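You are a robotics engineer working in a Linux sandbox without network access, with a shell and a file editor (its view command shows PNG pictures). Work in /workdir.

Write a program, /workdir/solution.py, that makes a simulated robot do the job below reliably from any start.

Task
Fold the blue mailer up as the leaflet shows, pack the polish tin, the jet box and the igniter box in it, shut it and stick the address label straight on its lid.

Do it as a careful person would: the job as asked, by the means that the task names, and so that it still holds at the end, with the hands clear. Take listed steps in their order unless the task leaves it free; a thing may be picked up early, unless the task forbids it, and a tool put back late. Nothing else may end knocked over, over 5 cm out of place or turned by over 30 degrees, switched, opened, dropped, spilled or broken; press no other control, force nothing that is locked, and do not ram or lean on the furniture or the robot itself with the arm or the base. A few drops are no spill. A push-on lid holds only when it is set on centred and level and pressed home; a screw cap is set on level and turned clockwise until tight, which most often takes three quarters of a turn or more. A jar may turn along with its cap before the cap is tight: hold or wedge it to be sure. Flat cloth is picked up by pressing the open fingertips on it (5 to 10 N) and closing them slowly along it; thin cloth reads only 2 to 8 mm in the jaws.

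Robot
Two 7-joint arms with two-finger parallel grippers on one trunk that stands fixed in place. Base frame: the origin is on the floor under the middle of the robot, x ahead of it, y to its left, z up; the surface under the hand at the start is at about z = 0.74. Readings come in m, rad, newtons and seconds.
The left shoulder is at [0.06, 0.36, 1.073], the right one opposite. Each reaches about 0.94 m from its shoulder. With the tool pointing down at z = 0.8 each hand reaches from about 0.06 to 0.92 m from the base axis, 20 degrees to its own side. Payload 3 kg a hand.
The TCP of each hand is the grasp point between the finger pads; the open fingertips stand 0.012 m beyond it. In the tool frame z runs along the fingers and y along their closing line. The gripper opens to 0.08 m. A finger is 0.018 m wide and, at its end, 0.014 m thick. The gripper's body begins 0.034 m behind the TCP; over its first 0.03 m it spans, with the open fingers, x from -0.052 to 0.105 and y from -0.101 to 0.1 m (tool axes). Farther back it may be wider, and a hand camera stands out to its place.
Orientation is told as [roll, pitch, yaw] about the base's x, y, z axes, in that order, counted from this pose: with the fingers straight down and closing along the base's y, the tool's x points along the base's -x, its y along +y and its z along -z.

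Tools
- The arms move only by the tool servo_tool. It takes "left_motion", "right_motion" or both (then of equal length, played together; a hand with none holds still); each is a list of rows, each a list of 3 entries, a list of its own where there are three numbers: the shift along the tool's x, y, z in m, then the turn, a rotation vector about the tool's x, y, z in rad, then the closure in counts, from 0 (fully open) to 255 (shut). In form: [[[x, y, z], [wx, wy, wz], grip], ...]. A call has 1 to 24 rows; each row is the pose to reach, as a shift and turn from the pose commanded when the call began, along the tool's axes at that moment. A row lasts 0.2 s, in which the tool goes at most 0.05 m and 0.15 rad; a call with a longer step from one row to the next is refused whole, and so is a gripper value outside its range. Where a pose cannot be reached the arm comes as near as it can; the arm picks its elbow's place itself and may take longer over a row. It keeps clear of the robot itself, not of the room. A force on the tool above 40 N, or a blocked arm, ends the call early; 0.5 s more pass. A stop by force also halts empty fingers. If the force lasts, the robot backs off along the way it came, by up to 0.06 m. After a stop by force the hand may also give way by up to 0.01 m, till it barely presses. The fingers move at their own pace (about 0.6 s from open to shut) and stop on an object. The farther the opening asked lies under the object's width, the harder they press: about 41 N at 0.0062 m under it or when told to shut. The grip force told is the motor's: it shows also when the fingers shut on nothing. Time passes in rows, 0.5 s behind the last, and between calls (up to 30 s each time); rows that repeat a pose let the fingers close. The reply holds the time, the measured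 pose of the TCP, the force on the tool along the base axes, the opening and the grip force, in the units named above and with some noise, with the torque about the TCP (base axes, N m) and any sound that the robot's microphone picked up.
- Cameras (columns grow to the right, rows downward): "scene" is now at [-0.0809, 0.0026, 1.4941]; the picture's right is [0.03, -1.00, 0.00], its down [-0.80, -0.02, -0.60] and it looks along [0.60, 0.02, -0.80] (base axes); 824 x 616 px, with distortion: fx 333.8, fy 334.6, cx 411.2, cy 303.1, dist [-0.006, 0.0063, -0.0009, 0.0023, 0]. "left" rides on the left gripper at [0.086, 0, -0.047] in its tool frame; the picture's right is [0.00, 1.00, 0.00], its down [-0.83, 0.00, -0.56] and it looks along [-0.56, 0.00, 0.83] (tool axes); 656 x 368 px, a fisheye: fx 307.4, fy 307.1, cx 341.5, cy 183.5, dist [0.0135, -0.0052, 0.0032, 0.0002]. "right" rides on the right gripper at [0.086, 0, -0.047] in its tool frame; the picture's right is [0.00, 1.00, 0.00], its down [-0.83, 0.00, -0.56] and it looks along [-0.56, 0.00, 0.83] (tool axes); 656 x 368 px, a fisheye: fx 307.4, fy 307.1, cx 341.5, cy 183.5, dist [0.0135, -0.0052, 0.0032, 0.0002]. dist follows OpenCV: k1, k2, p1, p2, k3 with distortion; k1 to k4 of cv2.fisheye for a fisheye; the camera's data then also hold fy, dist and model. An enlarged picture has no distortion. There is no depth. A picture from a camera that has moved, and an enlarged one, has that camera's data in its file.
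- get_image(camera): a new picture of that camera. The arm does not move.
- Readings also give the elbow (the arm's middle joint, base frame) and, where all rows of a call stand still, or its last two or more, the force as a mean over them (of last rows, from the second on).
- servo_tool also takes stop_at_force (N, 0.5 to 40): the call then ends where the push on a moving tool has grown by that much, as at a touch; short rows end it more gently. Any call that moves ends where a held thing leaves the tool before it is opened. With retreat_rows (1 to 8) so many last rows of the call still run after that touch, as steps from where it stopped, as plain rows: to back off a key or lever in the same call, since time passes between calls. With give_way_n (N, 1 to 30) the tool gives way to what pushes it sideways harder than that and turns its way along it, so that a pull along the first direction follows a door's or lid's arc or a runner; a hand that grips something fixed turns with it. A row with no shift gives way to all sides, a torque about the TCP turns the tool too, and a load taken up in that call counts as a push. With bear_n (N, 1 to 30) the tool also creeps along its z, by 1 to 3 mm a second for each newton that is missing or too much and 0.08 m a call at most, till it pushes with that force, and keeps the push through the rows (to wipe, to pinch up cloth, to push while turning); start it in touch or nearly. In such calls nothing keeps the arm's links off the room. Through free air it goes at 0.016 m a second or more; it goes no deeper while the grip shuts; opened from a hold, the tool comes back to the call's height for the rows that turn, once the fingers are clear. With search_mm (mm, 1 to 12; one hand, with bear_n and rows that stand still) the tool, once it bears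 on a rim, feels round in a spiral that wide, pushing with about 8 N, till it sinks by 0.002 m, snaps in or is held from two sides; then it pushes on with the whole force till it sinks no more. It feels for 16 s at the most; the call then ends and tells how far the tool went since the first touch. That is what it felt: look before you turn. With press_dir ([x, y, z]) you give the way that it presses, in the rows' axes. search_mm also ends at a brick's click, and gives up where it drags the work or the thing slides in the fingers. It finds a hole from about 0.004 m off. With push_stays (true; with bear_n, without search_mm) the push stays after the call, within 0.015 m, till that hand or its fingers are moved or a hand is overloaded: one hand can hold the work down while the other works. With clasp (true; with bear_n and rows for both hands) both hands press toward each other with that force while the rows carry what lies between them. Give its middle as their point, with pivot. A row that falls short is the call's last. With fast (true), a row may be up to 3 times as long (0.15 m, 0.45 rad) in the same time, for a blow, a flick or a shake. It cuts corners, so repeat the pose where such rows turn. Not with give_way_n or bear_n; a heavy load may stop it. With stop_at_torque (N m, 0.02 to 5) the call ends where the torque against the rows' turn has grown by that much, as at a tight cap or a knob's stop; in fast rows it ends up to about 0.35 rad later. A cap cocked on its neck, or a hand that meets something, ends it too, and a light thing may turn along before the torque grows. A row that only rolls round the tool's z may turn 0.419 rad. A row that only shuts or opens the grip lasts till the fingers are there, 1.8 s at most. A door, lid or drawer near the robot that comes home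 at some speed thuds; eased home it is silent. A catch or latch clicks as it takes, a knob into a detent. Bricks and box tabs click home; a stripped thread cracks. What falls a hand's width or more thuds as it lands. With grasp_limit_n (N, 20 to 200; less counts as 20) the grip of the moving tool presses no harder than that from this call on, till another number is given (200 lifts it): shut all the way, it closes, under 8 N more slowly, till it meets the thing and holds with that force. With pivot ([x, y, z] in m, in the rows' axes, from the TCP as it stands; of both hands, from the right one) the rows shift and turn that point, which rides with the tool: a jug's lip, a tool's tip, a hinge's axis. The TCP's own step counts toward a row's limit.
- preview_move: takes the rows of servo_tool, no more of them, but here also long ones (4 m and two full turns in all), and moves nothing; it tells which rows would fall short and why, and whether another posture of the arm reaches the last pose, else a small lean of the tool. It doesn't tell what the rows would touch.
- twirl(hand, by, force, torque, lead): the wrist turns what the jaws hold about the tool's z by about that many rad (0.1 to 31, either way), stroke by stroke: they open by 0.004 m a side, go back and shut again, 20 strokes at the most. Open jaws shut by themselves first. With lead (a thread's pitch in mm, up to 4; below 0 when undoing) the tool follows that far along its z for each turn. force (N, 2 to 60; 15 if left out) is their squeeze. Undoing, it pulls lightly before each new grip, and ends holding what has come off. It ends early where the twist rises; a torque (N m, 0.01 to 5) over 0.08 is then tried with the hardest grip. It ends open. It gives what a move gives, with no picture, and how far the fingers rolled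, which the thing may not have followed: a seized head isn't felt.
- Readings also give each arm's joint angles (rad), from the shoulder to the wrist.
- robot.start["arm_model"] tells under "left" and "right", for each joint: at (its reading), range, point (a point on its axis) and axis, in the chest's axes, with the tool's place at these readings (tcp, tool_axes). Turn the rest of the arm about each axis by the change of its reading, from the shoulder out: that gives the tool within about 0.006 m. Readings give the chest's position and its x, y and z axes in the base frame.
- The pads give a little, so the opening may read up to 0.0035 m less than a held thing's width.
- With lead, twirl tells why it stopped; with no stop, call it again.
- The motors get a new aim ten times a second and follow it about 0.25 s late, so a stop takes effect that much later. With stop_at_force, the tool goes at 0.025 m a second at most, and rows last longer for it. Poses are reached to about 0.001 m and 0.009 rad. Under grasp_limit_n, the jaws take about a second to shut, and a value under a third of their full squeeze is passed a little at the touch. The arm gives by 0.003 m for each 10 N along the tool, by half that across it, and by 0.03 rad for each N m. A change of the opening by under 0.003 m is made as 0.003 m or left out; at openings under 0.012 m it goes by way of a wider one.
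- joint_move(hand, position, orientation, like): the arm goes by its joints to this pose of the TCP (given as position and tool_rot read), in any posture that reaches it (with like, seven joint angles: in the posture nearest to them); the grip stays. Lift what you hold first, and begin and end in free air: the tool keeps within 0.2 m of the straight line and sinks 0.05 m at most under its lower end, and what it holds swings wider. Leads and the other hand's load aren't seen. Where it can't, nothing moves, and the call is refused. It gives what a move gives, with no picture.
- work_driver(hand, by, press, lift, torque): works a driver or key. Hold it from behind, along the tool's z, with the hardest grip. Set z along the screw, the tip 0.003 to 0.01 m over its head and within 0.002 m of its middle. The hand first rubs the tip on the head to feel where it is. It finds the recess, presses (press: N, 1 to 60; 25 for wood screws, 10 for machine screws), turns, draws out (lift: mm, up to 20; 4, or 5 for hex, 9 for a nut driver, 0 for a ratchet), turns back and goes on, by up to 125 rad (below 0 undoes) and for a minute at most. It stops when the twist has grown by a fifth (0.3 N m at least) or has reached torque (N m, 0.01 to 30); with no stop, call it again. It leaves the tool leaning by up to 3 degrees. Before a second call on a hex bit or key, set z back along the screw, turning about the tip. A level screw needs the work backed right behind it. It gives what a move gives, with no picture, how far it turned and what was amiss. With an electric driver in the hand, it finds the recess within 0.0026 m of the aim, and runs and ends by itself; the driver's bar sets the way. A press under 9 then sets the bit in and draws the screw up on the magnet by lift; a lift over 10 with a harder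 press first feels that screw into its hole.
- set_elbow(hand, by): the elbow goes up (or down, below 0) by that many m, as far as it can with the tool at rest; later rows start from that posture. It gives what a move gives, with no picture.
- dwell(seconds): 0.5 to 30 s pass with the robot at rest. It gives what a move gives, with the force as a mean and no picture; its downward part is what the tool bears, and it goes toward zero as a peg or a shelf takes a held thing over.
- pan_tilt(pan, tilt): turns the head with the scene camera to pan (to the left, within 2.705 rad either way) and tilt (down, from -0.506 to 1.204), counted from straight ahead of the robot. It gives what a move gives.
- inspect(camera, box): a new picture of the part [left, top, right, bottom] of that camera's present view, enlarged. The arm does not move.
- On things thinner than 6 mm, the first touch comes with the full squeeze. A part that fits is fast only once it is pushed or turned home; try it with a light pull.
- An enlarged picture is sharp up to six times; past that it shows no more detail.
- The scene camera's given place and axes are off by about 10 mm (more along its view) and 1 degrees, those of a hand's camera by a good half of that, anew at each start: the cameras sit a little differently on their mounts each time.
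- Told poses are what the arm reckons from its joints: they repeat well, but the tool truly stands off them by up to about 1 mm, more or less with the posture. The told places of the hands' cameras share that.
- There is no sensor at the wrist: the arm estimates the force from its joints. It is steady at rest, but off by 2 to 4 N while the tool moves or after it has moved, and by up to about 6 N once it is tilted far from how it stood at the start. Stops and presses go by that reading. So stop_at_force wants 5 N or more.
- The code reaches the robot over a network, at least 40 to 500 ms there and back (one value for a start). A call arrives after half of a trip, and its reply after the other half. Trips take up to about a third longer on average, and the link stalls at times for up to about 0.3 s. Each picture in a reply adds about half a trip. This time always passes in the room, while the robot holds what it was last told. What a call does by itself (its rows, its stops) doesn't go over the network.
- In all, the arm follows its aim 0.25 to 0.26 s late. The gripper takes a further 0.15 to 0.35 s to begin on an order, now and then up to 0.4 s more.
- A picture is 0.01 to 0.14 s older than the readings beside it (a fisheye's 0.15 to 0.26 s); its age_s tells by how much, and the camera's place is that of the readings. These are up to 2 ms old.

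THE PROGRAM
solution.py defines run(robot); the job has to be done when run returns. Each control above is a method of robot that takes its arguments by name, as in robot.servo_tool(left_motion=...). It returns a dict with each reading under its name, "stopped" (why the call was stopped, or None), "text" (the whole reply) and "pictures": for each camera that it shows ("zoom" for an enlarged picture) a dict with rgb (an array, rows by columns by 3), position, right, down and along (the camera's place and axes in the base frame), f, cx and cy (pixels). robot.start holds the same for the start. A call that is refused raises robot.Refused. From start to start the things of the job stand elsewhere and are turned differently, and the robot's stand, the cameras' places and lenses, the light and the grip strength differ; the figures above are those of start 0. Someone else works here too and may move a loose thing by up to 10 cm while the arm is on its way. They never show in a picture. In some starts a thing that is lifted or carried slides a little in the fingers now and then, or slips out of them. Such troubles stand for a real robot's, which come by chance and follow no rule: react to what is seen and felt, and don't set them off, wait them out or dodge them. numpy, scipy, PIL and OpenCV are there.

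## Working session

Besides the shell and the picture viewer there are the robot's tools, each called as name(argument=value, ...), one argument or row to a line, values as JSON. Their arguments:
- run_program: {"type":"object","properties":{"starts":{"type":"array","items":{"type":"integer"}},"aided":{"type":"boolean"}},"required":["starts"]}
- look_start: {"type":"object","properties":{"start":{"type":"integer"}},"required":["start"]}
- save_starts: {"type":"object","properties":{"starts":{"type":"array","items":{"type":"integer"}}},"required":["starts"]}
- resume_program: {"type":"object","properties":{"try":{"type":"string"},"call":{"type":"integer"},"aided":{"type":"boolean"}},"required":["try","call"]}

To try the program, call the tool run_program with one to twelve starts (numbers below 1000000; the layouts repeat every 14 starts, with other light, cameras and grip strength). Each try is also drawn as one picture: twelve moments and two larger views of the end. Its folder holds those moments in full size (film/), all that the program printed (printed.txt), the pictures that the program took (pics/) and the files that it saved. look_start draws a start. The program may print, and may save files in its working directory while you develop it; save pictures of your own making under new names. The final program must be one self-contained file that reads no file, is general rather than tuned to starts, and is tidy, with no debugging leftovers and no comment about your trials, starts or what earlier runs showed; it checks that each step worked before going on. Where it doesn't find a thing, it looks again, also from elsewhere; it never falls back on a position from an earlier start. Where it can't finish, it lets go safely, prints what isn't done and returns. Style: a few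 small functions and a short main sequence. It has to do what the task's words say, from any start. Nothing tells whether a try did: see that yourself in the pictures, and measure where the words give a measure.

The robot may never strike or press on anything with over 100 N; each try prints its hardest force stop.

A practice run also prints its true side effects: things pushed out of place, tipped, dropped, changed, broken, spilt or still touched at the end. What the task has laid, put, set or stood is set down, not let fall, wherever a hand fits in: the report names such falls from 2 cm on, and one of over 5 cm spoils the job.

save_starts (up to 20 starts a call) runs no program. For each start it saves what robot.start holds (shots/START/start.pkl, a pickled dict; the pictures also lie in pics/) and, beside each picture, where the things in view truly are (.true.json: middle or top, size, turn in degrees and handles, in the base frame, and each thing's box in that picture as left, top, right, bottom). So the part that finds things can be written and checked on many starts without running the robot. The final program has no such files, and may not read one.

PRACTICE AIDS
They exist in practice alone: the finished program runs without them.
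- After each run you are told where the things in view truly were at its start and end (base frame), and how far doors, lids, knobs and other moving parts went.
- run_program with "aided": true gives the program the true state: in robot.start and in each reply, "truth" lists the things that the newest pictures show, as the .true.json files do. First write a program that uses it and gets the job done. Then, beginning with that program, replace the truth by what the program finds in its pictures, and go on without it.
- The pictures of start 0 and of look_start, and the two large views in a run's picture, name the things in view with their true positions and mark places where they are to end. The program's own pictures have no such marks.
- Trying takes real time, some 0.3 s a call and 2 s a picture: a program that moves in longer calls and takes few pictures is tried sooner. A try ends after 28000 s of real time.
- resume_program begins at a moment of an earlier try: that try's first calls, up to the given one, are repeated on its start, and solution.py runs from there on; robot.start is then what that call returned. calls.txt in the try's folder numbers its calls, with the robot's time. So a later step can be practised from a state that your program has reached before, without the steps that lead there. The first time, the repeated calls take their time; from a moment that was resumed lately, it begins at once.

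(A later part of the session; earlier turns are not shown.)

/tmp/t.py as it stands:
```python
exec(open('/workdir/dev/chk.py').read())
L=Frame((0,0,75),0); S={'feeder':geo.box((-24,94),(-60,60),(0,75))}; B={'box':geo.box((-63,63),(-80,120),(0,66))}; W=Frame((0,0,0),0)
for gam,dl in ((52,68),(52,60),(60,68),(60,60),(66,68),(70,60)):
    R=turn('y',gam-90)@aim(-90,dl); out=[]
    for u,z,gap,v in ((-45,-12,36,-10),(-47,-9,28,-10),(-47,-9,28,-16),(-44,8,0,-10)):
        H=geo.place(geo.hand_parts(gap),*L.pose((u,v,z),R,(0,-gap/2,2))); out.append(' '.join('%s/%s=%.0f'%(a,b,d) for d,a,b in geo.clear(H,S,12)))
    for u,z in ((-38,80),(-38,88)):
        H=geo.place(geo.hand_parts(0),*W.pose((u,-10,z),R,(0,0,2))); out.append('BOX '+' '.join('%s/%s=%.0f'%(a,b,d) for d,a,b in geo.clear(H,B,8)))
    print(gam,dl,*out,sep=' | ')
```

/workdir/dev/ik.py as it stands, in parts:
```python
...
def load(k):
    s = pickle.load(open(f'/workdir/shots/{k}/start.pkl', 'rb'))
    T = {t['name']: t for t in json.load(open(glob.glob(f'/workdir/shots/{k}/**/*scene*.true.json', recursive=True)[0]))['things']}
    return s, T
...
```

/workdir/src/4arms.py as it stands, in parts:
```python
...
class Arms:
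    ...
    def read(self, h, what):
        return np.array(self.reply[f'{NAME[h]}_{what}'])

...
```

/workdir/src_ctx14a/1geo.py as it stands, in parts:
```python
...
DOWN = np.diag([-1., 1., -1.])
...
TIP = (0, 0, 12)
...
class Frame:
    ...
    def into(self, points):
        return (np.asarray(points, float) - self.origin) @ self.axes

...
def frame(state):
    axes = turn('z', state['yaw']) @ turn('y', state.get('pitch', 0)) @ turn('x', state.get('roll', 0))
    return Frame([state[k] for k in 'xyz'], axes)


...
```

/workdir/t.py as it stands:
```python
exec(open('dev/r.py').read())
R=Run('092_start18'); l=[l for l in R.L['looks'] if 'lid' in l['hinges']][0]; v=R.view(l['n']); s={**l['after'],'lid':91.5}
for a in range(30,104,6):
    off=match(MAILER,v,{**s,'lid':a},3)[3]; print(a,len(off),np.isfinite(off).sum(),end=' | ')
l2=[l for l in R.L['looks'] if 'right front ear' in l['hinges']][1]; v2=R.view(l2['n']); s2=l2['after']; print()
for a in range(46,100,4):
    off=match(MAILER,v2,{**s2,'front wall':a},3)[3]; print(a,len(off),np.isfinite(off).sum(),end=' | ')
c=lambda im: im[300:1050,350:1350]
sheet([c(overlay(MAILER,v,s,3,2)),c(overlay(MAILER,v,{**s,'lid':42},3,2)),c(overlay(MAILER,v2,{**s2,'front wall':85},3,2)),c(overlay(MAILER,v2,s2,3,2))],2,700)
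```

```bash
cd /workdir && cat dev/c.py dev/shim.py build
```

```text
"""c.py RUN first last : calls in the mailer's frame"""
import sys; exec(open('/workdir/dev/v.py').read()); np.set_printoptions(precision=1, suppress=True, linewidth=200)
d = sorted(glob.glob('/workdir/runs/' + sys.argv[1] + '*'))[-1]; L = pickle.load(open(d + '/log.pkl', 'rb'))
for c in L['calls']:
    if (sys.argv[2].isdigit() and int(sys.argv[2]) <= c['n'] <= int(sys.argv[3]) or not sys.argv[2].isdigit() and any(sys.argv[2] in w for w in c["where"])) and c['hands'] and 'yaw' in c['box']:
        B = frame(c['box']); o = []
        for n in ('left', 'right'):
            R = Rotation.from_euler('xyz', c[n + '_tool_rot']).as_matrix() @ DOWN; F = np.array(c[n + '_force']) @ B.axes
            if n[0] in c['hands'] or np.linalg.norm(F) > 6: o.append('%s %s F%s o%.1f' % (n[0].upper() if n[0] in c['hands'] else n[0], B.into(np.array(c[n + '_position']) * 1000 + R @ TIP), F.round(), c[n + '_opening'] * 1000))
        print(c['n'], c['where'][0], *o, *c['more'][:1] if not c['stopped'] else ['STOP'])


# ======== development shim
import pickle, sys, time
LOG = {'calls': [], 'looks': [], 'steps': []}
SHORT = lambda n: ''.join(w[0] for w in n.split()).upper() if n != 'lid' else 'lid'
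class Spy:
    def __init__(s, robot):
        s.r, s.n, s.truth, s.start, s.Refused = robot, (RESUME or {}).get('call', 0), {}, robot.start, robot.Refused
    def __getattr__(s, name):
        def call(**o):
            try: r = getattr(s.r, name)(**o)
            except s.Refused: print('  REFUSED after', s.n, LOG['calls'][-1]['where'][:2], LOG['calls'][-1].get('stopped'), [np.round([np.linalg.norm(v[0][0]), np.linalg.norm(v[0][1])], 3) for k, v in o.items() if 'motion' in k]); raise
            s.n += 1; f = sys._getframe(1); where = []
            while f and f.f_code.co_name not in ('attempt', 'run'):
                if f.f_code.co_name not in ('send', 'play', 'move', 'shift', 'jaws', 'grip', '<listcomp>', '<lambda>', 'picture', 'zoom'): where.append(f'{f.f_code.co_name}:{f.f_lineno}')
                f = f.f_back
            if r.get('truth') and r.get('pictures'): s.truth = {t['name'].replace('blue mailer ', '').replace('lid wing', 'wing').replace('outer ', ''): t for t in r['truth']}
            more = [m for m in r['text'].split('head pan')[-1].split('\n')[1:] if 'stops so far' not in m and m.strip()] if name == 'servo_tool' else []
            if r.get('stopped') and 'left the tool' not in r['stopped']: print('  STOP', s.n, where[:2], r['stopped'][11:45])
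            elif more and not r.get('stopped') and 'click' not in more[0]: print('  NOTE', s.n, where[:2], ' | '.join(more)[:200])
            LOG['calls'].append(dict(n=s.n, name=name, where=where, box=dict(JOB[0].state) if JOB else {}, options={k: v for k, v in o.items() if 'motion' not in k}, hands=[k[0] for k in o if 'motion' in k], more=more, rows={k: v for k, v in o.items() if 'motion' in k}, goal=JOB and dict(JOB[0].goal), tail=r['text'][-400:],
                                     truth=s.truth if r.get('pictures') else None, **{k: v for k, v in r.items() if k not in ('pictures', 'text', 'truth')}))
            return r
        return call
JOB, LAST = [], [0]
def versus(job):
    T, s = job.robot.truth, job.state; m = T.get('blue mailer'); now = np.array([s['x'], s['y'], s['yaw']]); out = '(%.0f %.0f %.0f)' % tuple(now) if (abs(now - LAST[0]) > (5, 5, 2)).any() else ''; LAST[0] = now
    e = m and np.array([s['x'] - m['centre'][0] * 1000, s['y'] - m['centre'][1] * 1000, s['z'] - 740, s['yaw'] - m['yaw'] - 90])
    if m and (abs(e) > (2.3, 2.3, 1.2, 1)).any(): out += ' ERR %.1f %.1f z%.1f y%.1f' % tuple(e)
    return out + ' ' + ' '.join('%s=%.0f/%.0f' % (SHORT(n), s.get(n, 0), t['now']) for n, t in T.items() if 'now' in t and abs(s.get(n, 0) - t['now']) > 3.5)
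_look = Job.look
def look(job, hinges={}, doubtful=None):
    before = dict(job.state); _look(job, hinges, doubtful); T = job.robot.truth
    LOG['looks'].append(dict(n=job.robot.n, before=before, hinges=dict(hinges), doubtful=doubtful, after=dict(job.state), truth=T, white=dict(job.white)))
    print('', versus(job), *['%s%.0f' % (SHORT(n), job.state[n]) for n in hinges], end=';')
    if ASSIST and 'blue mailer' in T:
        m = T['blue mailer']; true = dict(x=m['centre'][0] * 1000, y=m['centre'][1] * 1000, yaw=m['yaw'] + 90)
        if max(abs(true[k] - job.state[k]) * w for k, w in (('x', 1), ('y', 1), ('yaw', 2))) > 3: job.state.update(true); print('  ASSISTED')
        job.state.update({n: T[n]['now'] if n in T else a for n, a in hinges.items()})
Job.look = look
_send = Arms.send
def send(job, paths, options):
    try: return _send(job, paths, options)
    except Trouble as e:
        if 'short' in str(e):
            for h, path in paths.items():
                print('  SHORT', job.robot.n, LOG['calls'][-1]['where'][:2], NAME[h], 'at', job.box.into(job.measured(h)[0]).round(), 'for', job.box.into(path[-1][0]).round(), job.read(h, 'joint angles').round(2), job.reply['text'].split('head pan')[-1].split('\n', 1)[-1][:300])
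                job.goal[h] = job.measured(h); near = int(np.argmin([np.linalg.norm(p[0] - job.goal[h][0]) for p in path]))
                print('   ', job.robot.preview_move(**{f'{NAME[h]}_motion': job.rows(h, path[near:])})['text'][:330])
        raise
Arms.send = send
_attempt = attempt
def attempt(job, step, *args):
    i = [tuple(s[1:]) == (step, *args) for s in STEPS].index(True)
    if RESUME and i < RESUME['step'] or i > UPTO: return True
    if not JOB:
        JOB.append(job)
        if RESUME:
            job.loose, job.clutter = RESUME['loose'], np.array(RESUME['clutter'])
            job.state, job.white, job.gap = RESUME['state'], {k: np.array(v) for k, v in RESUME['white'].items()}, RESUME['gap']
            job.overview = View({**{k: np.array(v) if isinstance(v, list) else v for k, v in RESUME['overview'].items()}, 'rgb': np.zeros((616, 824, 3))}, 'scene')
    LOG['steps'].append(dict(step=i, call=job.robot.n, state=dict(job.state), white=dict(job.white), gap=dict(job.gap), loose=list(job.loose), clutter=None if job.clutter is None else job.clutter.round(), overview=job.overview and {k: v for k, v in job.overview.picture.items() if k != 'rgb'}))
    print('\n' * (i % 6 == 0) + ' #%d@%d' % (i, job.robot.n), end=''); first = len(LOG['calls'])
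    if TRIES == 1:
        try: step(job, *args); ok = True
        except (Trouble, job.robot.Refused) as e: print('Trouble:', e); ok = False; job.zoom(job.box.out((40, 0, 40)), 310); print('  at', versus(job))
    else: ok = _attempt(job, step, *args)
    if step is survey: print('', versus(job), end='')
    F = [(np.linalg.norm(c[n + '_force']), c['n'], c['where'][0]) for c in LOG['calls'][first:] for n in NAME.values() if n + '_force' in c]
    if F and max(F)[0] > 31: print(' force %.0f at %d %s' % max(F))
    return ok
_run = run
def run(robot):
    try: _run(Spy(robot))
    finally: pickle.dump(LOG, open('log.pkl', 'wb'))
def probe(job, tag, *spots):
    T = {}
    for at in spots: job.zoom(job.box.out(at), 125); T.update(job.robot.truth)
    m = T.get('blue mailer'); B = job.box
    print('   ', tag, m and '%s y%.0f' % (B.into(np.array(m['centre']) * 1000).round(), m['yaw'] + 90 - job.state['yaw']) or '', *['%s=%.1f' % (SHORT(n), t['now']) for n, t in sorted(T.items()) if abs(t.get('now', 0)) > 1.5],
          *['%s%s z%.1f' % (NAME[h][0], (job.read(h, 'force') @ B.axes).round(), job.tip(h, TIP)[2]) for h in NAME])
_measure_label = measure_label
def measure_label(job, h):
    F = _measure_label(job, h); t = job.robot.truth.get('address label'); yaw = np.degrees(np.arctan2(F.axes[1, 0], F.axes[0, 0]))
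    print(' label', job.box.into(F.origin).round(), round(yaw - job.state['yaw'], 1), t and 'err %s %.1f' % ((F.origin - np.array(t['centre']) * 1000).round(1), yaw - 90 - t['yaw']), end=''); return F
#!/usr/bin/env python3
"""build [final] [assist] [tries] [upto=N] [resume=RUN:STEP [call=N]] -> solution.py"""
import sys, glob, pickle, py_compile, numpy as np
a = dict((x.split('=') + [1])[:2] for x in sys.argv[1:])
s = ''.join(open(f).read() for f in sorted(glob.glob('/workdir/src/*.py')))
def plain(v): return {k: plain(x) for k, x in v.items()} if isinstance(v, dict) else v.tolist() if isinstance(v, (np.ndarray, np.generic)) else v
if 'final' not in a:
    R = None
    if 'resume' in a:
        d, k = a['resume'].split(':'); d = glob.glob(f'/workdir/runs/{d}*')[0]
        R = plain([x for x in pickle.load(open(d + '/log.pkl', 'rb'))['steps'] if x['step'] == int(k)][0])
        if 'call' in a:
            L = pickle.load(open(d + '/log.pkl', 'rb')); c = [c for c in L['calls'] if c['n'] == int(a['call'])][0]
            R.update(call=c['n'], state=plain(c['box']), gap={h: round(80 - c['rows'][n + '_motion'][-1][2] * 80 / 255, 1) if n + '_motion' in c['rows'] else 0 for h, n in ((1, 'left'), (-1, 'right'))})
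        print('resume', d.split('/')[-1], 'call', R['call'])
    s += f"\nASSIST, TRIES, UPTO, RESUME = {'assist' in a}, {3 if 'tries' in a else 1}, {a.get('upto', 99)}, {R!r}\n" + open('/workdir/dev/shim.py').read()
    if 'extra' in a: s += open(a['extra']).read()
open('/workdir/solution.py', 'w').write(s); py_compile.compile('/workdir/solution.py', doraise=True)
```

```bash
cd /workdir && cat > dev/st.py <<'E'
"""st.py RUNS : all force stops"""
import sys, glob, pickle, numpy as np
np.set_printoptions(precision=1, suppress=True, linewidth=200)
for pat in sys.argv[1:]:
    for d in sorted(glob.glob('/workdir/runs/' + pat + '*')):
        try: L = pickle.load(open(d + '/log.pkl', 'rb'))
        except Exception: continue
        for c in L['calls']:
            if c.get('stopped') and 'left the tool' not in c['stopped'] and 'as was asked' not in c['stopped']:
                b = c['box']; print(d.split('/')[-1], c['n'], c['where'][:2], '(%.0f %.0f %.0f)' % (b['x'], b['y'], b['yaw']), c['stopped'][:200])
E
python3 dev/st.py 11 12 13; python3 dev/c.py 131_start56 19 45; python3 dev/c.py 131_start61 19 45;  python3 dev/c.py 131_start64 53 80
```

```text
110_start25 338 ['peel_label:1034', 'stick_label:1065'] (492 -0 3) stopped in row 3 (right hand): the force on the tool passed its limit at 428 N (the readings are from after the stop); the commanded pose is now the measured one
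115_start31 314 ['pick:899', 'pack:910'] (493 -0 3) stopped in row 4 (left hand): the force on the tool passed its limit at 40 N (the readings are from after the stop); the commanded pose is now the measured one
115_start31 332 ['pick:899', 'pack:910'] (493 -4 2) stopped in row 4 (left hand): the force on the tool passed its limit at 40 N (the readings are from after the stop); the commanded pose is now the measured one
118_start29 371 ['pick:911', 'pack:936'] (494 -16 3) stopped in row 4 (left hand): the force on the tool passed its limit at 40 N (the readings are from after the stop); the commanded pose is now the measured one
121_start40 70 ['push_lid:683', 'overfold_back:690'] (475 74 -8) stopped in row 24 (left hand): the force on the tool passed its limit at 40 N (the readings are from after the stop); the commanded pose is now the measured one
121_start40 99 ['push_lid:683', 'overfold_back:690'] (398 109 -37) stopped in row 23 (left hand): the force on the tool passed its limit at 40 N (the readings are from after the stop); the commanded pose is now the measured one
121_start40 138 ['press:413', 'hold:576'] (206 190 -69) stopped in row 3 (left hand): the force on the tool passed its limit at 40 N (the readings are from after the stop); the commanded pose is now the measured one
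122_start40 79 ['only:1249'] (475 74 -8) stopped in row 3 (left hand): the force on the tool passed its limit at 40 N (the readings are from after the stop); the commanded pose is now the measured one
123_start40 78 ['hold:574', 'hold_side:590'] (394 104 -10) stopped in row 6 (left hand): the force on the tool passed its limit at 40 N (the readings are from after the stop); the commanded pose is now the measured one
123_start40 118 ['push_lid:682', 'overfold_back:690'] (426 80 0) stopped in row 20 (right hand): the force on the tool passed its limit at 40 N (the readings are from after the stop); the commanded pose is now the measured one
123_start40 134 ['push_lid:682', 'overfold_back:690'] (427 80 0) stopped in row 20 (right hand): the force on the tool passed its limit at 40 N (the readings are from after the stop); the commanded pose is now the measured one
131_start56 28 ['raise_front:625'] (424 26 4) stopped in row 8 (right hand): the force on the tool passed its limit at 40 N (the readings are from after the stop); the commanded pose is now the measured one
131_start61 30 ['raise_front:630'] (423 24 -6) stopped in row 6 (right hand): the force on the tool passed its limit at 40 N (the readings are from after the stop); the commanded pose is now the measured one
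131_start61 237 ['squeeze_wall:830', '<genexpr>:838'] (474 9 -5) stopped in row 13 (right hand): the force on the tool passed its limit at 40 N (the readings are from after the stop); the commanded pose is now the measured one
131_start64 29 ['raise_front:628'] (366 -165 -1) stopped in row 14 (right hand): the force on the tool passed its limit at 40 N (the readings are from after the stop); the commanded pose is now the measured one
131_start64 49 ['raise_front:625'] (368 -165 -1) stopped in row 8 (left hand): the force on the tool passed its limit at 40 N (the readings are from after the stop); the commanded pose is now the measured one
20 hold_base:588 L [ 54.7  99.4 119.3] F[-0.  1. -0.] o80.0
22 hold:582 L [54.7 71.2 10. ] F[1. 0. 2.] o80.0
23 hold:583 L [54.7 71.5  5.6] F[ 0. -0.  8.] o80.0
24 press:413 L [54.7 71.5  5.4] F[-2.  0. 19.] o80.0
25 raise_front:620 l [54.8 71.5  5.4] F[-2.  0. 20.] o80.0 R [-144.2  -29.9   10.7] F[0. 0. 0.] o0.0
26 raise_front:621 l [54.8 71.5  5.4] F[-2.  0. 19.] o80.0 R [-145.4  -29.5    4.3] F[ 1. -1.  2.] o0.0
27 raise_front:624 l [54.8 71.5  5.4] F[-2.  0. 20.] o80.0 R [-145.1  -30.2    2.6] F[-0. -0.  2.] o0.0
28 raise_front:625 R [-144.9  -30.4   -0.8] F[ 1. -1.  2.] o0.0 STOP
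29 let_go:1141 L [54.7 71.7  5.7] F[ 1. -0.  3.] o80.0
30 let_go:1142 L [54.8 97.8 70. ] F[-0. -0. -0.] o80.0
31 let_go:1143 L [ 57.3 128.7 257.6] F[ 1. -1. -1.] o80.0
32 park:421 L [ 53.8 361.4 306. ] F[ 1. -1.  0.] o80.0
33 let_go:1142 R [-144.9  -30.2   68.9] F[ 1. -1.  1.] o0.0
34 let_go:1143 R [-147.9  -60.   256.9] F[ 1. -0.  0.] o0.0
35 park:421 R [  -6.1 -417.3  307.2] F[ 1. -2.  2.] o0.0
36 park:421 L [ 54.4 361.  306.1] F[ 1. -1.  0.] o80.0 R [  -5.8 -417.   307.2] F[ 1. -2.  2.] o0.0
38 park:421 L [ 54.2 360.8 306.1] F[ 1. -1.  0.] o80.0 R [  -6.2 -417.2  307.2] F[ 1. -2.  2.] o0.0
40 hold_base:588 L [ 55.5  99.2 118.8] F[1. 1. 0.] o80.0
42 hold:582 L [55.5 71.1  9.8] F[0. 0. 2.] o80.0
43 hold:583 L [55.5 71.3  5.6] F[-1.  0.  8.] o79.9
44 press:413 L [55.5 71.3  5.4] F[-4.  1. 21.] o79.9
45 raise_front:620 l [55.5 71.3  5.4] F[-4.  1. 21.] o79.9 R [-146.   -29.3   10.2] F[-0. -0.  1.] o0.0
19 hold_base:588 L [ 55.5 100.  119.5] F[1. 2. 2.] o79.9
21 hold:582 L [55.1 71.8 10.1] F[-1.  2.  4.] o79.9
22 hold:583 L [55.2 72.   7.1] F[-3.  3. 14.] o79.9
23 press:413 L [55.2 72.   7. ] F[-5.  3. 20.] o79.9
24 raise_front:620 l [55.2 72.   7. ] F[-5.  2. 20.] o79.9 R [-146.3  -29.1   11.1] F[ 0. -0.  2.] o0.0
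25 raise_front:621 l [55.2 71.9  7. ] F[-5.  3. 20.] o79.9 R [-145.2  -30.     4.4] F[ 1. -1.  1.] o0.0
26 raise_front:624 l [55.2 71.9  7. ] F[-5.  3. 19.] o79.9 R [-144.8  -29.8    1.8] F[ 0. -1.  1.] o0.0
27 raise_front:625 l [55.3 72.   7. ] F[-4.  3. 20.] o79.9 R [-145.5  -30.1    1.2] F[-0. -4. 13.] o0.0
28 raise_front:627 l [55.3 72.   7. ] F[-4.  3. 19.] o79.9 R [-145.4  -30.2    1.9] F[ 1. -0.  1.] o0.0
29 raise_front:628 l [57.2 72.7  7.2] F[ 0.  2. 20.] o79.9 R [-134.6  -31.     1.9] F[-9. -1.  3.] o0.0
30 raise_front:630 R [-134.2  -31.3    1.4] F[-2.  1.  1.] o0.0 STOP
31 let_go:1141 L [57.4 72.8  7.5] F[1. 2. 4.] o79.9
32 let_go:1142 L [56.7 99.  71.3] F[3. 1. 3.] o79.9
33 let_go:1143 L [ 53.6 129.2 259.1] F[2. 1. 2.] o79.9
34 park:421 L [-13.7 367.9 308.3] F[0. 1. 2.] o79.9
36 let_go:1142 R [-134.2  -31.    70.9] F[ 0.  0. -2.] o0.0
37 let_go:1143 R [-131.3  -60.9  258.3] F[ 1.  0. -0.] o0.0
38 park:421 R [  72.8 -407.7  308.9] F[-0.  1.  0.] o0.0
39 park:421 L [-14.5 366.6 308.7] F[-1.  1.  0.] o79.9 R [  72.5 -407.9  308.6] F[ 1. -0.  1.] o0.0
41 park:421 L [-13.1 365.9 308.8] F[-0.  1.  0.] o79.9 R [  51.8 -410.9  308.6] F[ 1. -0.  1.] o0.0
43 hold_base:588 L [ 55.8  99.1 119.9] F[2. 0. 2.] o79.9
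45 hold:582 L [55.3 70.5 11.2] F[ 1. -1.  4.] o79.9
53 park:421 R [  87.2 -223.   306.8] F[-2.  3.  2.] o79.9
54 let_go:1142 L [-144.8   30.3   69.6] F[-0.  2. -1.] o0.0
55 let_go:1143 L [-146.3   59.8  257. ] F[ 0.  1. -0.] o0.0
56 park:421 L [ 69.4 556.1 307. ] F[-0.  1. -1.] o0.0
57 park:421 L [ 69.7 557.  307. ] F[-0.  1. -0.] o0.0 R [  87.4 -222.7  306.4] F[-1.  1.  1.] o79.9
59 park:421 L [ 69.4 557.  307. ] F[-0.  1. -0.] o0.0 R [  87.3 -222.8  306.4] F[-1.  1.  1.] o79.9
61 hold_base:588 R [  55.  -100.2  120.2] F[ 0. -0.  2.] o79.9
63 hold:582 R [ 55.6 -71.9   9.4] F[2. 1. 0.] o79.9
64 hold:583 R [ 55.7 -71.7   5.9] F[2. 1. 6.] o79.9
65 press:413 R [ 55.7 -71.7   5.7] F[-1.  1. 20.] o79.9
66 raise_front:620 L [-145.6   30.3    9.9] F[0. 1. 0.] o0.0 r [ 55.7 -71.7   5.7] F[-2.  1. 20.] o79.9
67 raise_front:621 L [-145.7   30.6    3.7] F[ 1.  1. -0.] o0.0 r [ 55.7 -71.7   5.7] F[-2.  2. 20.] o79.9
68 raise_front:624 L [-145.2   29.6    2.2] F[1. 1. 0.] o0.0 r [ 55.7 -71.7   5.7] F[-1.  2. 20.] o79.9
69 raise_front:625 L [-144.3   29.5   -0.5] F[-1.  2.  5.] o0.0 r [ 55.7 -71.7   5.7] F[-1.  1. 19.] o79.9
70 raise_front:627 L [-144.5   29.7    0.7] F[0. 1. 1.] o0.0 r [ 55.7 -71.7   5.7] F[-2.  2. 20.] o79.9
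71 raise_front:628 L [-135.5   30.4    0.2] F[-11.   5.   3.] o0.0 r [ 56.7 -72.1   5.6] F[ 1.  1. 21.] o79.9
72 raise_front:630 L [-136.    30.1   -0.6] F[-11.   7.  12.] o0.0 r [ 56.8 -72.1   5.6] F[ 2.  1. 20.] o79.9
73 raise_front:632 L [-92.6  29.5  57.6] F[-5.  3.  4.] o0.0 r [ 57.4 -72.3   5.4] F[ 3.  1. 20.] o79.9
74 raise_front:633 L [-139.2   30.9   59.7] F[-1. -1. -1.] o0.0 r [ 57.4 -72.3   5.4] F[ 3.  2. 20.] o79.9
75 raise_front:634 L [-139.    30.3  129.5] F[0. 0. 0.] o0.0 r [ 57.4 -72.3   5.4] F[ 4.  1. 19.] o79.9
76 let_off:416 R [ 55.5 -71.3  18.2] F[ 2.  2. -0.] o79.9
77 leave:603 R [ 55.4 -71.6 128.7] F[ 1. -0. -1.] o79.9
78 park:421 L [ 70.  557.8 306.5] F[ 0.  1. -1.] o0.0 R [  86.2 -223.1  308.1] F[-0. -0.  2.] o79.9
```

```bash
cd /workdir && cat > dev/j.py <<'E'
import sys, glob, pickle, numpy as np
np.set_printoptions(precision=3, suppress=True, linewidth=200)
d = sorted(glob.glob('/workdir/runs/' + sys.argv[1] + '*'))[-1]; L = pickle.load(open(d + '/log.pkl', 'rb'))
for c in L['calls']:
    if int(sys.argv[2]) <= c['n'] <= int(sys.argv[3]) and c['hands']:
        for h in c['hands']:
            n = {'l': 'left', 'r': 'right'}[h]
            print(c['n'], c['where'][0], 't%.1f' % c['t'], h, np.array(c[n + '_joint angles']), np.array(c[n + '_position']), np.array(c[n + '_tool_rot']), len(c['rows'][n + '_motion']))
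E
python3 dev/j.py 131_start64 24 29; python3 dev/j.py 131_start64 46 49; python3 dev/j.py 131_start56 25 28;  python3 dev/j.py 131_start61 24 30; python3 dev/j.py 131_start62 24 32; grep -n "" runs/131_start64/calls.txt | sed -n 28,31p | cut -c1-600
```

```text
24 raise_front:620 t42.8 l [ 0.695  0.604  0.48   2.248 -0.681  0.435  0.148] [ 0.222 -0.133  0.762] [ 0.002  0.004 -1.585] 19
25 raise_front:621 t43.6 l [ 0.703  0.618  0.468  2.243 -0.691  0.426  0.157] [ 0.222 -0.133  0.756] [ 0.002  0.004 -1.583] 1
26 raise_front:624 t44.3 l [ 0.709  0.623  0.463  2.241 -0.695  0.422  0.161] [ 0.221 -0.133  0.754] [ 0.     0.004 -1.583] 1
27 raise_front:625 t46.5 l [ 0.712  0.628  0.457  2.239 -0.702  0.415  0.166] [ 0.221 -0.133  0.752] [ 0.002  0.002 -1.583] 8
28 raise_front:627 t47.6 l [ 0.712  0.627  0.459  2.239 -0.698  0.419  0.164] [ 0.221 -0.132  0.752] [ 0.     0.004 -1.583] 3
29 raise_front:628 t51.0 l [ 0.693  0.634  0.463  2.229 -0.691  0.428  0.136] [ 0.231 -0.132  0.752] [-0.004  0.005 -1.585] 14
46 raise_front:620 t86.3 l [ 0.668  0.609  0.499  2.248 -0.705  0.442  0.154] [ 0.224 -0.132  0.763] [ 0.002  0.002 -1.592] 18
47 raise_front:621 t87.8 l [ 0.682  0.623  0.487  2.241 -0.717  0.433  0.166] [ 0.222 -0.133  0.757] [ 0.002  0.002 -1.592] 1
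48 raise_front:624 t88.6 l [ 0.684  0.63   0.482  2.238 -0.721  0.429  0.166] [ 0.224 -0.132  0.755] [ 0.002  0.002 -1.592] 1
49 raise_front:625 t90.8 l [ 0.688  0.635  0.475  2.236 -0.726  0.424  0.169] [ 0.225 -0.133  0.752] [ 0.002  0.002 -1.592] 8
25 raise_front:620 t44.6 r [ 0.759  0.372  0.155  2.63  -0.382  0.154 -0.365] [ 0.283 -0.015  0.764] [-0.002  0.     1.648] 15
26 raise_front:621 t46.2 r [ 0.78   0.391  0.136  2.625 -0.394  0.138 -0.351] [ 0.281 -0.014  0.757] [-0.002  0.     1.648] 1
27 raise_front:624 t47.0 r [ 0.782  0.396  0.131  2.623 -0.398  0.133 -0.349] [ 0.282 -0.015  0.756] [-0.002  0.     1.648] 1
28 raise_front:625 t49.3 r [ 0.792  0.408  0.12   2.62  -0.403  0.126 -0.344] [ 0.282 -0.015  0.752] [-0.001  0.     1.646] 8
24 raise_front:620 t44.0 r [ 0.665  0.417  0.272  2.559 -0.546  0.211 -0.007] [0.274 0.011 0.762] [0.    0.002 1.457] 15
25 raise_front:621 t44.8 r [ 0.682  0.436  0.248  2.553 -0.565  0.195  0.009] [0.275 0.01  0.755] [0.    0.    1.456] 1
26 raise_front:624 t45.7 r [ 0.688  0.443  0.239  2.548 -0.571  0.19   0.012] [0.276 0.01  0.753] [0.    0.    1.456] 1
27 raise_front:625 t47.9 r [ 0.693  0.447  0.234  2.548 -0.574  0.187  0.016] [0.275 0.01  0.752] [-0.002  0.     1.456] 8
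28 raise_front:627 t49.2 r [ 0.689  0.443  0.239  2.55  -0.571  0.19   0.012] [0.275 0.01  0.753] [0.    0.    1.456] 3
29 raise_front:628 t52.6 r [ 0.656  0.45   0.251  2.536 -0.562  0.202 -0.023] [0.286 0.008 0.753] [0.004 0.004 1.459] 14
30 raise_front:630 t54.6 r [ 0.66   0.45   0.246  2.538 -0.565  0.197 -0.019] [0.286 0.007 0.752] [0.002 0.002 1.459] 6
24 raise_front:620 t41.9 r [ 0.482  0.506  0.227  2.351 -0.363  0.316 -0.56 ] [ 0.42  -0.016  0.762] [0.    0.002 1.586] 14
25 raise_front:621 t42.6 r [ 0.49   0.522  0.216  2.346 -0.372  0.304 -0.552] [ 0.419 -0.016  0.757] [-0.002  0.002  1.586] 1
26 raise_front:624 t43.4 r [ 0.492  0.531  0.213  2.34  -0.374  0.302 -0.552] [ 0.421 -0.016  0.754] [-0.002  0.002  1.586] 1
27 raise_front:625 t45.7 r [ 0.496  0.534  0.208  2.339 -0.377  0.295 -0.548] [ 0.42  -0.016  0.752] [-0.004  0.     1.586] 8
28 raise_front:627 t46.9 r [ 0.494  0.532  0.211  2.34  -0.375  0.298 -0.55 ] [ 0.42  -0.016  0.753] [-0.002  0.002  1.586] 3
29 raise_front:628 t50.3 r [ 0.475  0.545  0.218  2.311 -0.368  0.323 -0.574] [ 0.431 -0.016  0.753] [0.003 0.005 1.587] 14
30 raise_front:630 t52.0 r [ 0.475  0.548  0.218  2.307 -0.37   0.321 -0.574] [ 0.431 -0.016  0.752] [0.003 0.005 1.588] 6
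31 raise_front:632 t55.0 r [ 0.372  0.452  0.295  2.243 -0.288  0.482 -0.691] [ 0.474 -0.016  0.811] [-0.001  0.005  1.587] 12
32 raise_front:633 t56.8 r [ 0.405  0.38   0.312  2.374 -0.291  0.419 -0.623] [ 0.426 -0.016  0.812] [-0.002  0.002  1.586] 6
28:28 47.6 s servo_tool
29:29 51.0 s servo_tool
30:30 51.7 s servo_tool
31:31 53.7 s servo_tool
```

```bash
cd /workdir && cat > dev/rf.py <<'E'
import sys; exec(open('/workdir/dev/v.py').read()); np.set_printoptions(precision=1, suppress=True, linewidth=200)
for pat in sys.argv[1:]:
  for d in sorted(glob.glob('/workdir/runs/' + pat + '*')):
    try: L = pickle.load(open(d + '/log.pkl', 'rb'))
    except Exception: continue
    o = []
    for c in L['calls']:
        if c['where'] and c['where'][0].startswith('raise_front') and c['hands']:
            n = {'l': 'left', 'r': 'right'}[c['hands'][0]]; B = frame(c['box']); R = Rotation.from_euler('xyz', c[n + '_tool_rot']).as_matrix() @ DOWN; F = np.array(c[n + '_force']) @ B.axes
            p = B.into(np.array(c[n + '_position']) * 1000 + R @ TIP)
            o.append('%.1f,%.1f(%.0f,%.0f)%s' % (p[0] + 145, p[2], F[0], F[2], '!' if c['stopped'] else ''))
            b = c['box']
    if o: print(d.split('/')[-1][4:], '%.0f %.0f z%.1f' % (b['x'], b['y'], b['z'] - 740), *o[1:7])
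E
python3 dev/rf.py 119 120 121 130 131
```

```text
start35 442 20 z-0.1 -2.0,3.5(-1,3) -0.4,3.3(-2,1) 0.1,0.4(-1,6) 0.1,2.7(-1,1) 10.2,2.6(-13,4) 10.3,1.2(-13,12)
start36 366 -164 z-0.5 0.5,4.2(1,1) 0.5,2.5(0,2) 0.0,1.1(2,12) 0.4,2.4(1,1) 9.4,2.5(-9,2) 9.3,1.2(-11,9)
start37 527 3 z-0.5 -0.2,4.3(-3,0) 0.0,2.2(-3,0) -0.2,1.0(-6,9) 0.0,2.0(-2,2) 10.9,2.1(-12,1) 11.3,1.3(-17,11)
start38 417 77 z-0.7 -1.1,4.5(1,1) 1.0,1.8(-0,1) 0.7,0.3(-0,10) 0.6,0.5(1,-0) 10.2,1.5(-9,2) 10.6,0.6(-13,13)
start39 519 -57 z-0.9 0.4,3.9(0,0) -0.1,1.9(-1,1) 0.5,1.3(-1,10) 0.2,2.5(0,0) 9.7,2.7(-10,3) 10.3,1.6(-11,11)
start40 426 79 z-0.7 -0.8,3.7(-0,2) 0.7,2.5(-1,2) 0.8,1.3(-1,10) 0.3,2.9(-0,1) 10.4,2.3(-11,4) 10.7,1.9(-15,13)
start41 573 24 z0.9 0.1,4.1(1,-1) -0.0,1.8(1,-0) 0.3,-0.5(1,4) -0.1,0.4(1,-1) 10.9,0.2(-8,1) 11.3,-0.3(-13,12)
start42 425 27 z0.7 0.4,4.3(-1,1) 0.1,2.4(-1,0) 0.1,-0.5(-1,5) 0.3,-0.1(-1,-1) 9.1,0.5(-12,2) 8.8,-0.3(-13,12)
start45 465 -48 z0.3 -0.7,4.0(2,0) -0.2,2.4(2,2) -0.2,0.1(-1,8) 0.5,1.5(0,-0) 10.4,0.9(-10,3) 10.6,0.1(-12,12)
start46 523 85 z-1.0 1.1,3.9(-1,0) -0.1,2.0(-0,-1) -0.5,1.3(-1,9) -0.2,2.4(-0,-2) 9.8,2.3(-9,0) 10.0,1.4(-11,8)
start47 423 25 z0.3 -1.2,5.0(-1,0) 0.4,2.1(-1,0) -0.3,0.3(-6,6) 0.2,1.7(-2,1) 10.8,1.5(-13,3) 10.7,0.1(-16,11)
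start48 566 18 z0.7 -1.8,5.7(-1,1) 0.5,1.6(-0,0) 0.9,-0.3(-2,8) 1.1,0.1(-1,-1) 11.2,0.3(-12,2) 11.6,0.1(-18,12)
start49 442 20 z0.4 0.0,4.4(-0,1) -0.4,0.9(0,1) 0.2,-0.2(-0,9) -0.5,0.4(0,-0) 10.6,0.5(-10,0) 10.8,-0.1(-15,12)
start50 365 -165 z0.3 0.1,3.8(-1,2) 0.2,1.9(-0,2) 0.3,0.1(-2,7) 0.4,1.0(-1,2) 9.7,1.2(-10,2) 9.9,-0.0(-11,11)
start51 528 3 z0.1 -0.3,3.8(0,-0) 0.5,2.3(1,-0) -0.0,0.2(-1,7) 0.1,1.8(-0,1) 10.2,1.1(-8,3) 10.5,0.2(-11,10)
start52 418 77 z-0.3 -0.2,4.4(0,4) 0.0,1.5(-0,3) -0.4,0.7(-2,14) -0.4,1.6(-0,4) 9.6,1.5(-10,5) 9.5,0.7(-12,15)
start53 519 -57 z0.1 -0.3,4.5(-1,2) 0.5,2.3(-0,1) 0.6,-0.2(-1,8) 0.5,1.0(-0,1) 10.7,0.3(-10,2) 10.6,-0.2(-14,13)
start54 426 81 z-0.2 -1.1,5.4(-2,1) 0.0,2.3(0,0) 0.3,0.9(-0,9) 0.4,1.8(-1,2) 10.5,1.6(-9,4) 10.7,1.1(-13,11)
start56 424 26 z1.0 -0.4,4.3(1,2) -0.1,2.6(-0,2) 0.1,-0.8(1,2)! -1.0,10.2(-0,1) 0.3,4.0(0,2) -0.9,1.4(-0,-1)
start57 516 -118 z0.3 0.7,4.2(-0,-0) 0.4,1.8(0,-0) 0.2,-0.0(-1,4) 0.1,0.8(-0,0) 10.0,0.5(-11,1) 10.6,0.3(-15,11)
start58 477 -55 z-0.1 1.5,4.2(-1,-0) -0.4,1.9(-1,-0) -0.7,0.4(-5,8) -0.8,1.1(-1,-0) 9.8,1.2(-8,1) 9.9,0.4(-13,11)
start59 466 -47 z-0.0 0.2,4.3(-0,-1) -0.2,2.2(0,-1) 0.1,0.8(-1,8) -0.4,1.6(-0,-2) 10.1,1.5(-10,3) 10.4,0.8(-14,14)
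start60 522 85 z-0.5 -0.2,4.0(1,-1) 0.3,2.7(1,-1) -0.1,1.0(-0,7) 0.0,2.5(0,-1) 10.4,2.5(-8,0) 10.5,1.5(-11,8)
start61 432 24 z-0.9 -0.2,4.4(1,1) 0.2,1.8(0,1) -0.5,1.2(-0,13) -0.4,1.9(1,1) 10.4,1.9(-9,3) 10.8,1.4(-2,1)!
start62 565 16 z0.2 -0.8,4.4(-0,0) 0.4,1.8(1,1) 0.3,0.0(-1,6) -0.1,0.8(0,-1) 10.8,1.0(-8,2) 11.3,0.0(-13,11)
start63 443 20 z-0.3 -0.4,3.7(-0,1) -0.3,1.7(0,0) 0.3,0.7(-0,8) 0.4,1.8(1,1) 9.9,1.9(-10,3) 10.2,1.2(-13,11)
start64 368 -165 z0.6 0.8,3.8(-0,-0) 0.4,1.9(-1,-1) 0.4,-0.7(-1,5) 0.3,-0.5(-0,-0) 9.5,-0.5(-0,0)! 0.1,10.5(-0,0)
start69 573 23 z-0.4 0.3,4.2(1,-0) -0.4,2.2(0,-0) -0.3,0.8(-0,6) -0.5,1.5(-0,-0) 10.3,2.2(-8,1) 10.7,1.5(-12,11)
```

```bash
cd /workdir && cat runs/131_start56/printed.txt | cut -c1-900; cat dev/t.py; python3 dev/c.py 131_start56 pick; python3 dev/c.py 131_start56 put_in
```

```text
 #0@0 (424 26 4)  #1@19  STOP 28 ['raise_front:625'] row 8 (right hand): the force on t
Trouble: stopped in row 8 (right hand): the force on the tool passed its limit at 40 N (the readings are from after the stop); the commanded pose is now the measured one
  ;   FW33; #2@58 (496 20 4)  FW50 BW27; #3@84   BW61; #4@98   BW43 RBE89; #5@113   BW43 LBE90;
 #6@128   LFE-13 RFE-13 FW86; #7@142   FW85 LFE91; #8@158   FW84 RFE92; #9@173   BW90; #10@202 (486 50 -3) ;   BW90; #11@240 (494 -1 2) RWT=90/84;  RWT=90/84;
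 #12@277  RWT=90/84; #13@301Trouble: the igniter box slipped out
  RWT=90/84;Trouble: the igniter box is not in the jaws
  STOP 339 ['let_go:1137'] row 2 (left hand): the force on th
  RWT=90/84;Trouble: the igniter box is not in the jaws
  STOP 361 ['let_go:1137'] row 2 (left hand): the force on th
  RWT=90/84;Trouble: the igniter box is not in the jaws
  RWT=90/84;  RWT=90/84; #14@413 #15@414  RWT=90/84; #16@431  RWT=90/84 RIW=90/95; #17@458 label [   8. -352.   77.] 18.5 err [-1.1  1.   2.9] -0.3  RWT=90/84; label [ -1. -22.  68.] -1.9 err [-1.3 -0.5  4.6] 0.2The mailer is folded, packed, shut and labelled.
"""t.py RUN first last : item truths at pictures"""
import sys; exec(open('/workdir/dev/r.py').read()); R = Run(sys.argv[1]); last = {}
for n in R.pc:
    if int(sys.argv[2]) <= n <= int(sys.argv[3]):
        T = R.C[n]['truth'] or {}; now = {k: (*(np.array(t['centre']) * 1000).round(), round(t.get('yaw', 0)), *[round(t[q]) for q in t if 'tilt' in q or 'tip' in q]) for k, t in T.items() if k in ITEMS or k in ('blue mailer', 'spares board')}
        ch = {k: v for k, v in now.items() if k not in last or np.abs(np.subtract(v[:4], last[k][:4])).max() > 2}; last.update(ch)
        if ch: print(n, R.C[n]['where'][0], {k: [int(x) for x in v] for k, v in ch.items()})
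258 approach:912 L [-87.7 356.9 110.4] F[ 0. -1. -0.] o66.5
261 pick:927 L [-98.3 355.8  24.4] F[ 1. -1.  1.] o66.5
262 pick:928 L [-99.  355.8  18.5] F[ 1. -0.  1.] o66.5
263 pick:931 L [-99.1 355.8  18.6] F[ 1. -0.  1.] o52.0
264 pick:932 L [-98.6 355.5  44.7] F[ 1. -1. -2.] o52.0
282 approach:912 L [-55.1 431.4 110.8] F[-0. -0.  0.] o52.0
285 pick:927 L [-59.  428.7  22.9] F[-0. -0.  1.] o52.0
286 pick:928 L [-59.  429.3  16.7] F[ 0. -0.  1.] o52.0
287 pick:931 L [-59.2 429.6  16.9] F[ 0. -0.  0.] o39.0
288 pick:932 L [-59.3 429.1  44.5] F[-0.  0. -2.] o39.0
305 approach:912 L [  4.7 384.9 113. ] F[-0. -1.  1.] o44.0
308 pick:927 L [  3.1 383.9  23. ] F[-1. -1.  1.] o44.0
309 pick:928 L [  3.1 383.5  17.8] F[-0. -0.  0.] o44.0
310 pick:931 L [  3.2 383.5  17.9] F[-0. -0.  1.] o31.2
311 pick:932 L [  2.4 383.4  45.2] F[ 0. -1. -1.] o31.2
329 approach:912 L [ -8.8 315.  113.7] F[-1.  0.  1.] o44.0
332 pick:927 L [ -6.  315.2  19.5] F[ 0. -1.  2.] o44.0
333 pick:928 L [ -6.3 315.3  12.9] F[ 0. -0.  0.] o44.0
334 pick:931 L [ -6.2 315.4  12.8] F[ 0. -1.  1.] o34.7
351 approach:912 L [ -9.7 314.8 112.4] F[ 0. -1. -1.] o44.7
354 pick:927 L [ -8.  316.5  17.8] F[ 0. -0.  1.] o44.7
355 pick:928 L [ -7.3 316.1  11.7] F[ 0. -0.  1.] o44.7
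356 pick:931 L [ -7.3 316.   11.7] F[ 0. -0.  1.] o34.7
373 approach:912 L [-10.1 316.4 113.1] F[ 0. -1. -0.] o44.5
376 pick:927 L [ -9.1 316.5  19.5] F[0. 0. 2.] o44.5
377 pick:928 L [ -8.8 316.4  13.6] F[1. 0. 2.] o44.5
378 pick:931 L [ -8.9 316.4  13.4] F[ 0. -0.  2.] o16.6
394 approach:912 L [-15.4 290.1 112.9] F[-0.  1. -1.] o43.6
397 pick:927 L [ -7.4 293.2  11.1] F[-0. -0.  1.] o43.6
398 pick:928 L [ -7.4 293.2   8.1] F[-1. -0.  6.] o43.6
399 pick:931 L [ -6.9 293.2   8. ] F[-2.  1.  8.] o31.1
400 pick:932 L [ -7.2 292.2  45.1] F[ 1. -0. -0.] o31.1
265 put_in:939 L [ -3.6 200.1  45.8] F[-1. -1. -1.] o52.0
267 put_in:942 L [ 2.2 38.9 50.3] F[-0. -0. -1.] o52.0
268 put_in:944 L [ 2.4 38.5 37.4] F[-0. -1. -1.] o52.0
269 put_in:945 L [ 2.4 39.  18.4] F[-1.  0.  5.] o52.0
270 put_in:946 L [ 2.4 38.9 18.5] F[-1. -1.  1.] o61.1
271 put_in:947 L [ 2.4 39.3 91.5] F[-1. -2. -1.] o61.1
289 put_in:939 L [ -7.1 198.5  45.9] F[ 1. -0.  0.] o39.0
291 put_in:942 L [ -1.6 -45.9  51.6] F[ 0.  0. -1.] o39.0
292 put_in:944 L [ -2.  -46.   37.7] F[ 1. -1.  0.] o39.0
293 put_in:945 L [ -1.9 -46.4  17.2] F[ 1. -0.  0.] o39.0
294 put_in:946 L [ -2.  -46.4  17.3] F[ 0. -0.  1.] o47.1
295 put_in:947 L [ -2.1 -45.6  91.9] F[-0. -0. -1.] o47.1
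312 put_in:939 L [ -5.7 274.1  45.1] F[ 0.  1. -1.] o0.0 STOP
313 put_in:939 L [ -5.3 200.2  45. ] F[-0. -0. -1.] o0.0
401 put_in:939 L [ -6.3 200.1  45.4] F[1. 1. 1.] o31.1
403 put_in:942 L [-0.7 -5.6 50.4] F[-1.  0. -1.] o31.1
404 put_in:944 L [-1.1 -6.2 36.6] F[-0. -1.  1.] o31.1
405 put_in:945 L [-1.2 -6.1 22.2] F[ 0. -0.  1.] o31.1
406 put_in:946 L [-1.3 -6.1 22.2] F[ 0. -0.  2.] o39.0
407 put_in:947 L [-1.2 -5.4 90.1] F[ 0. -1. -0.] o39.0
```

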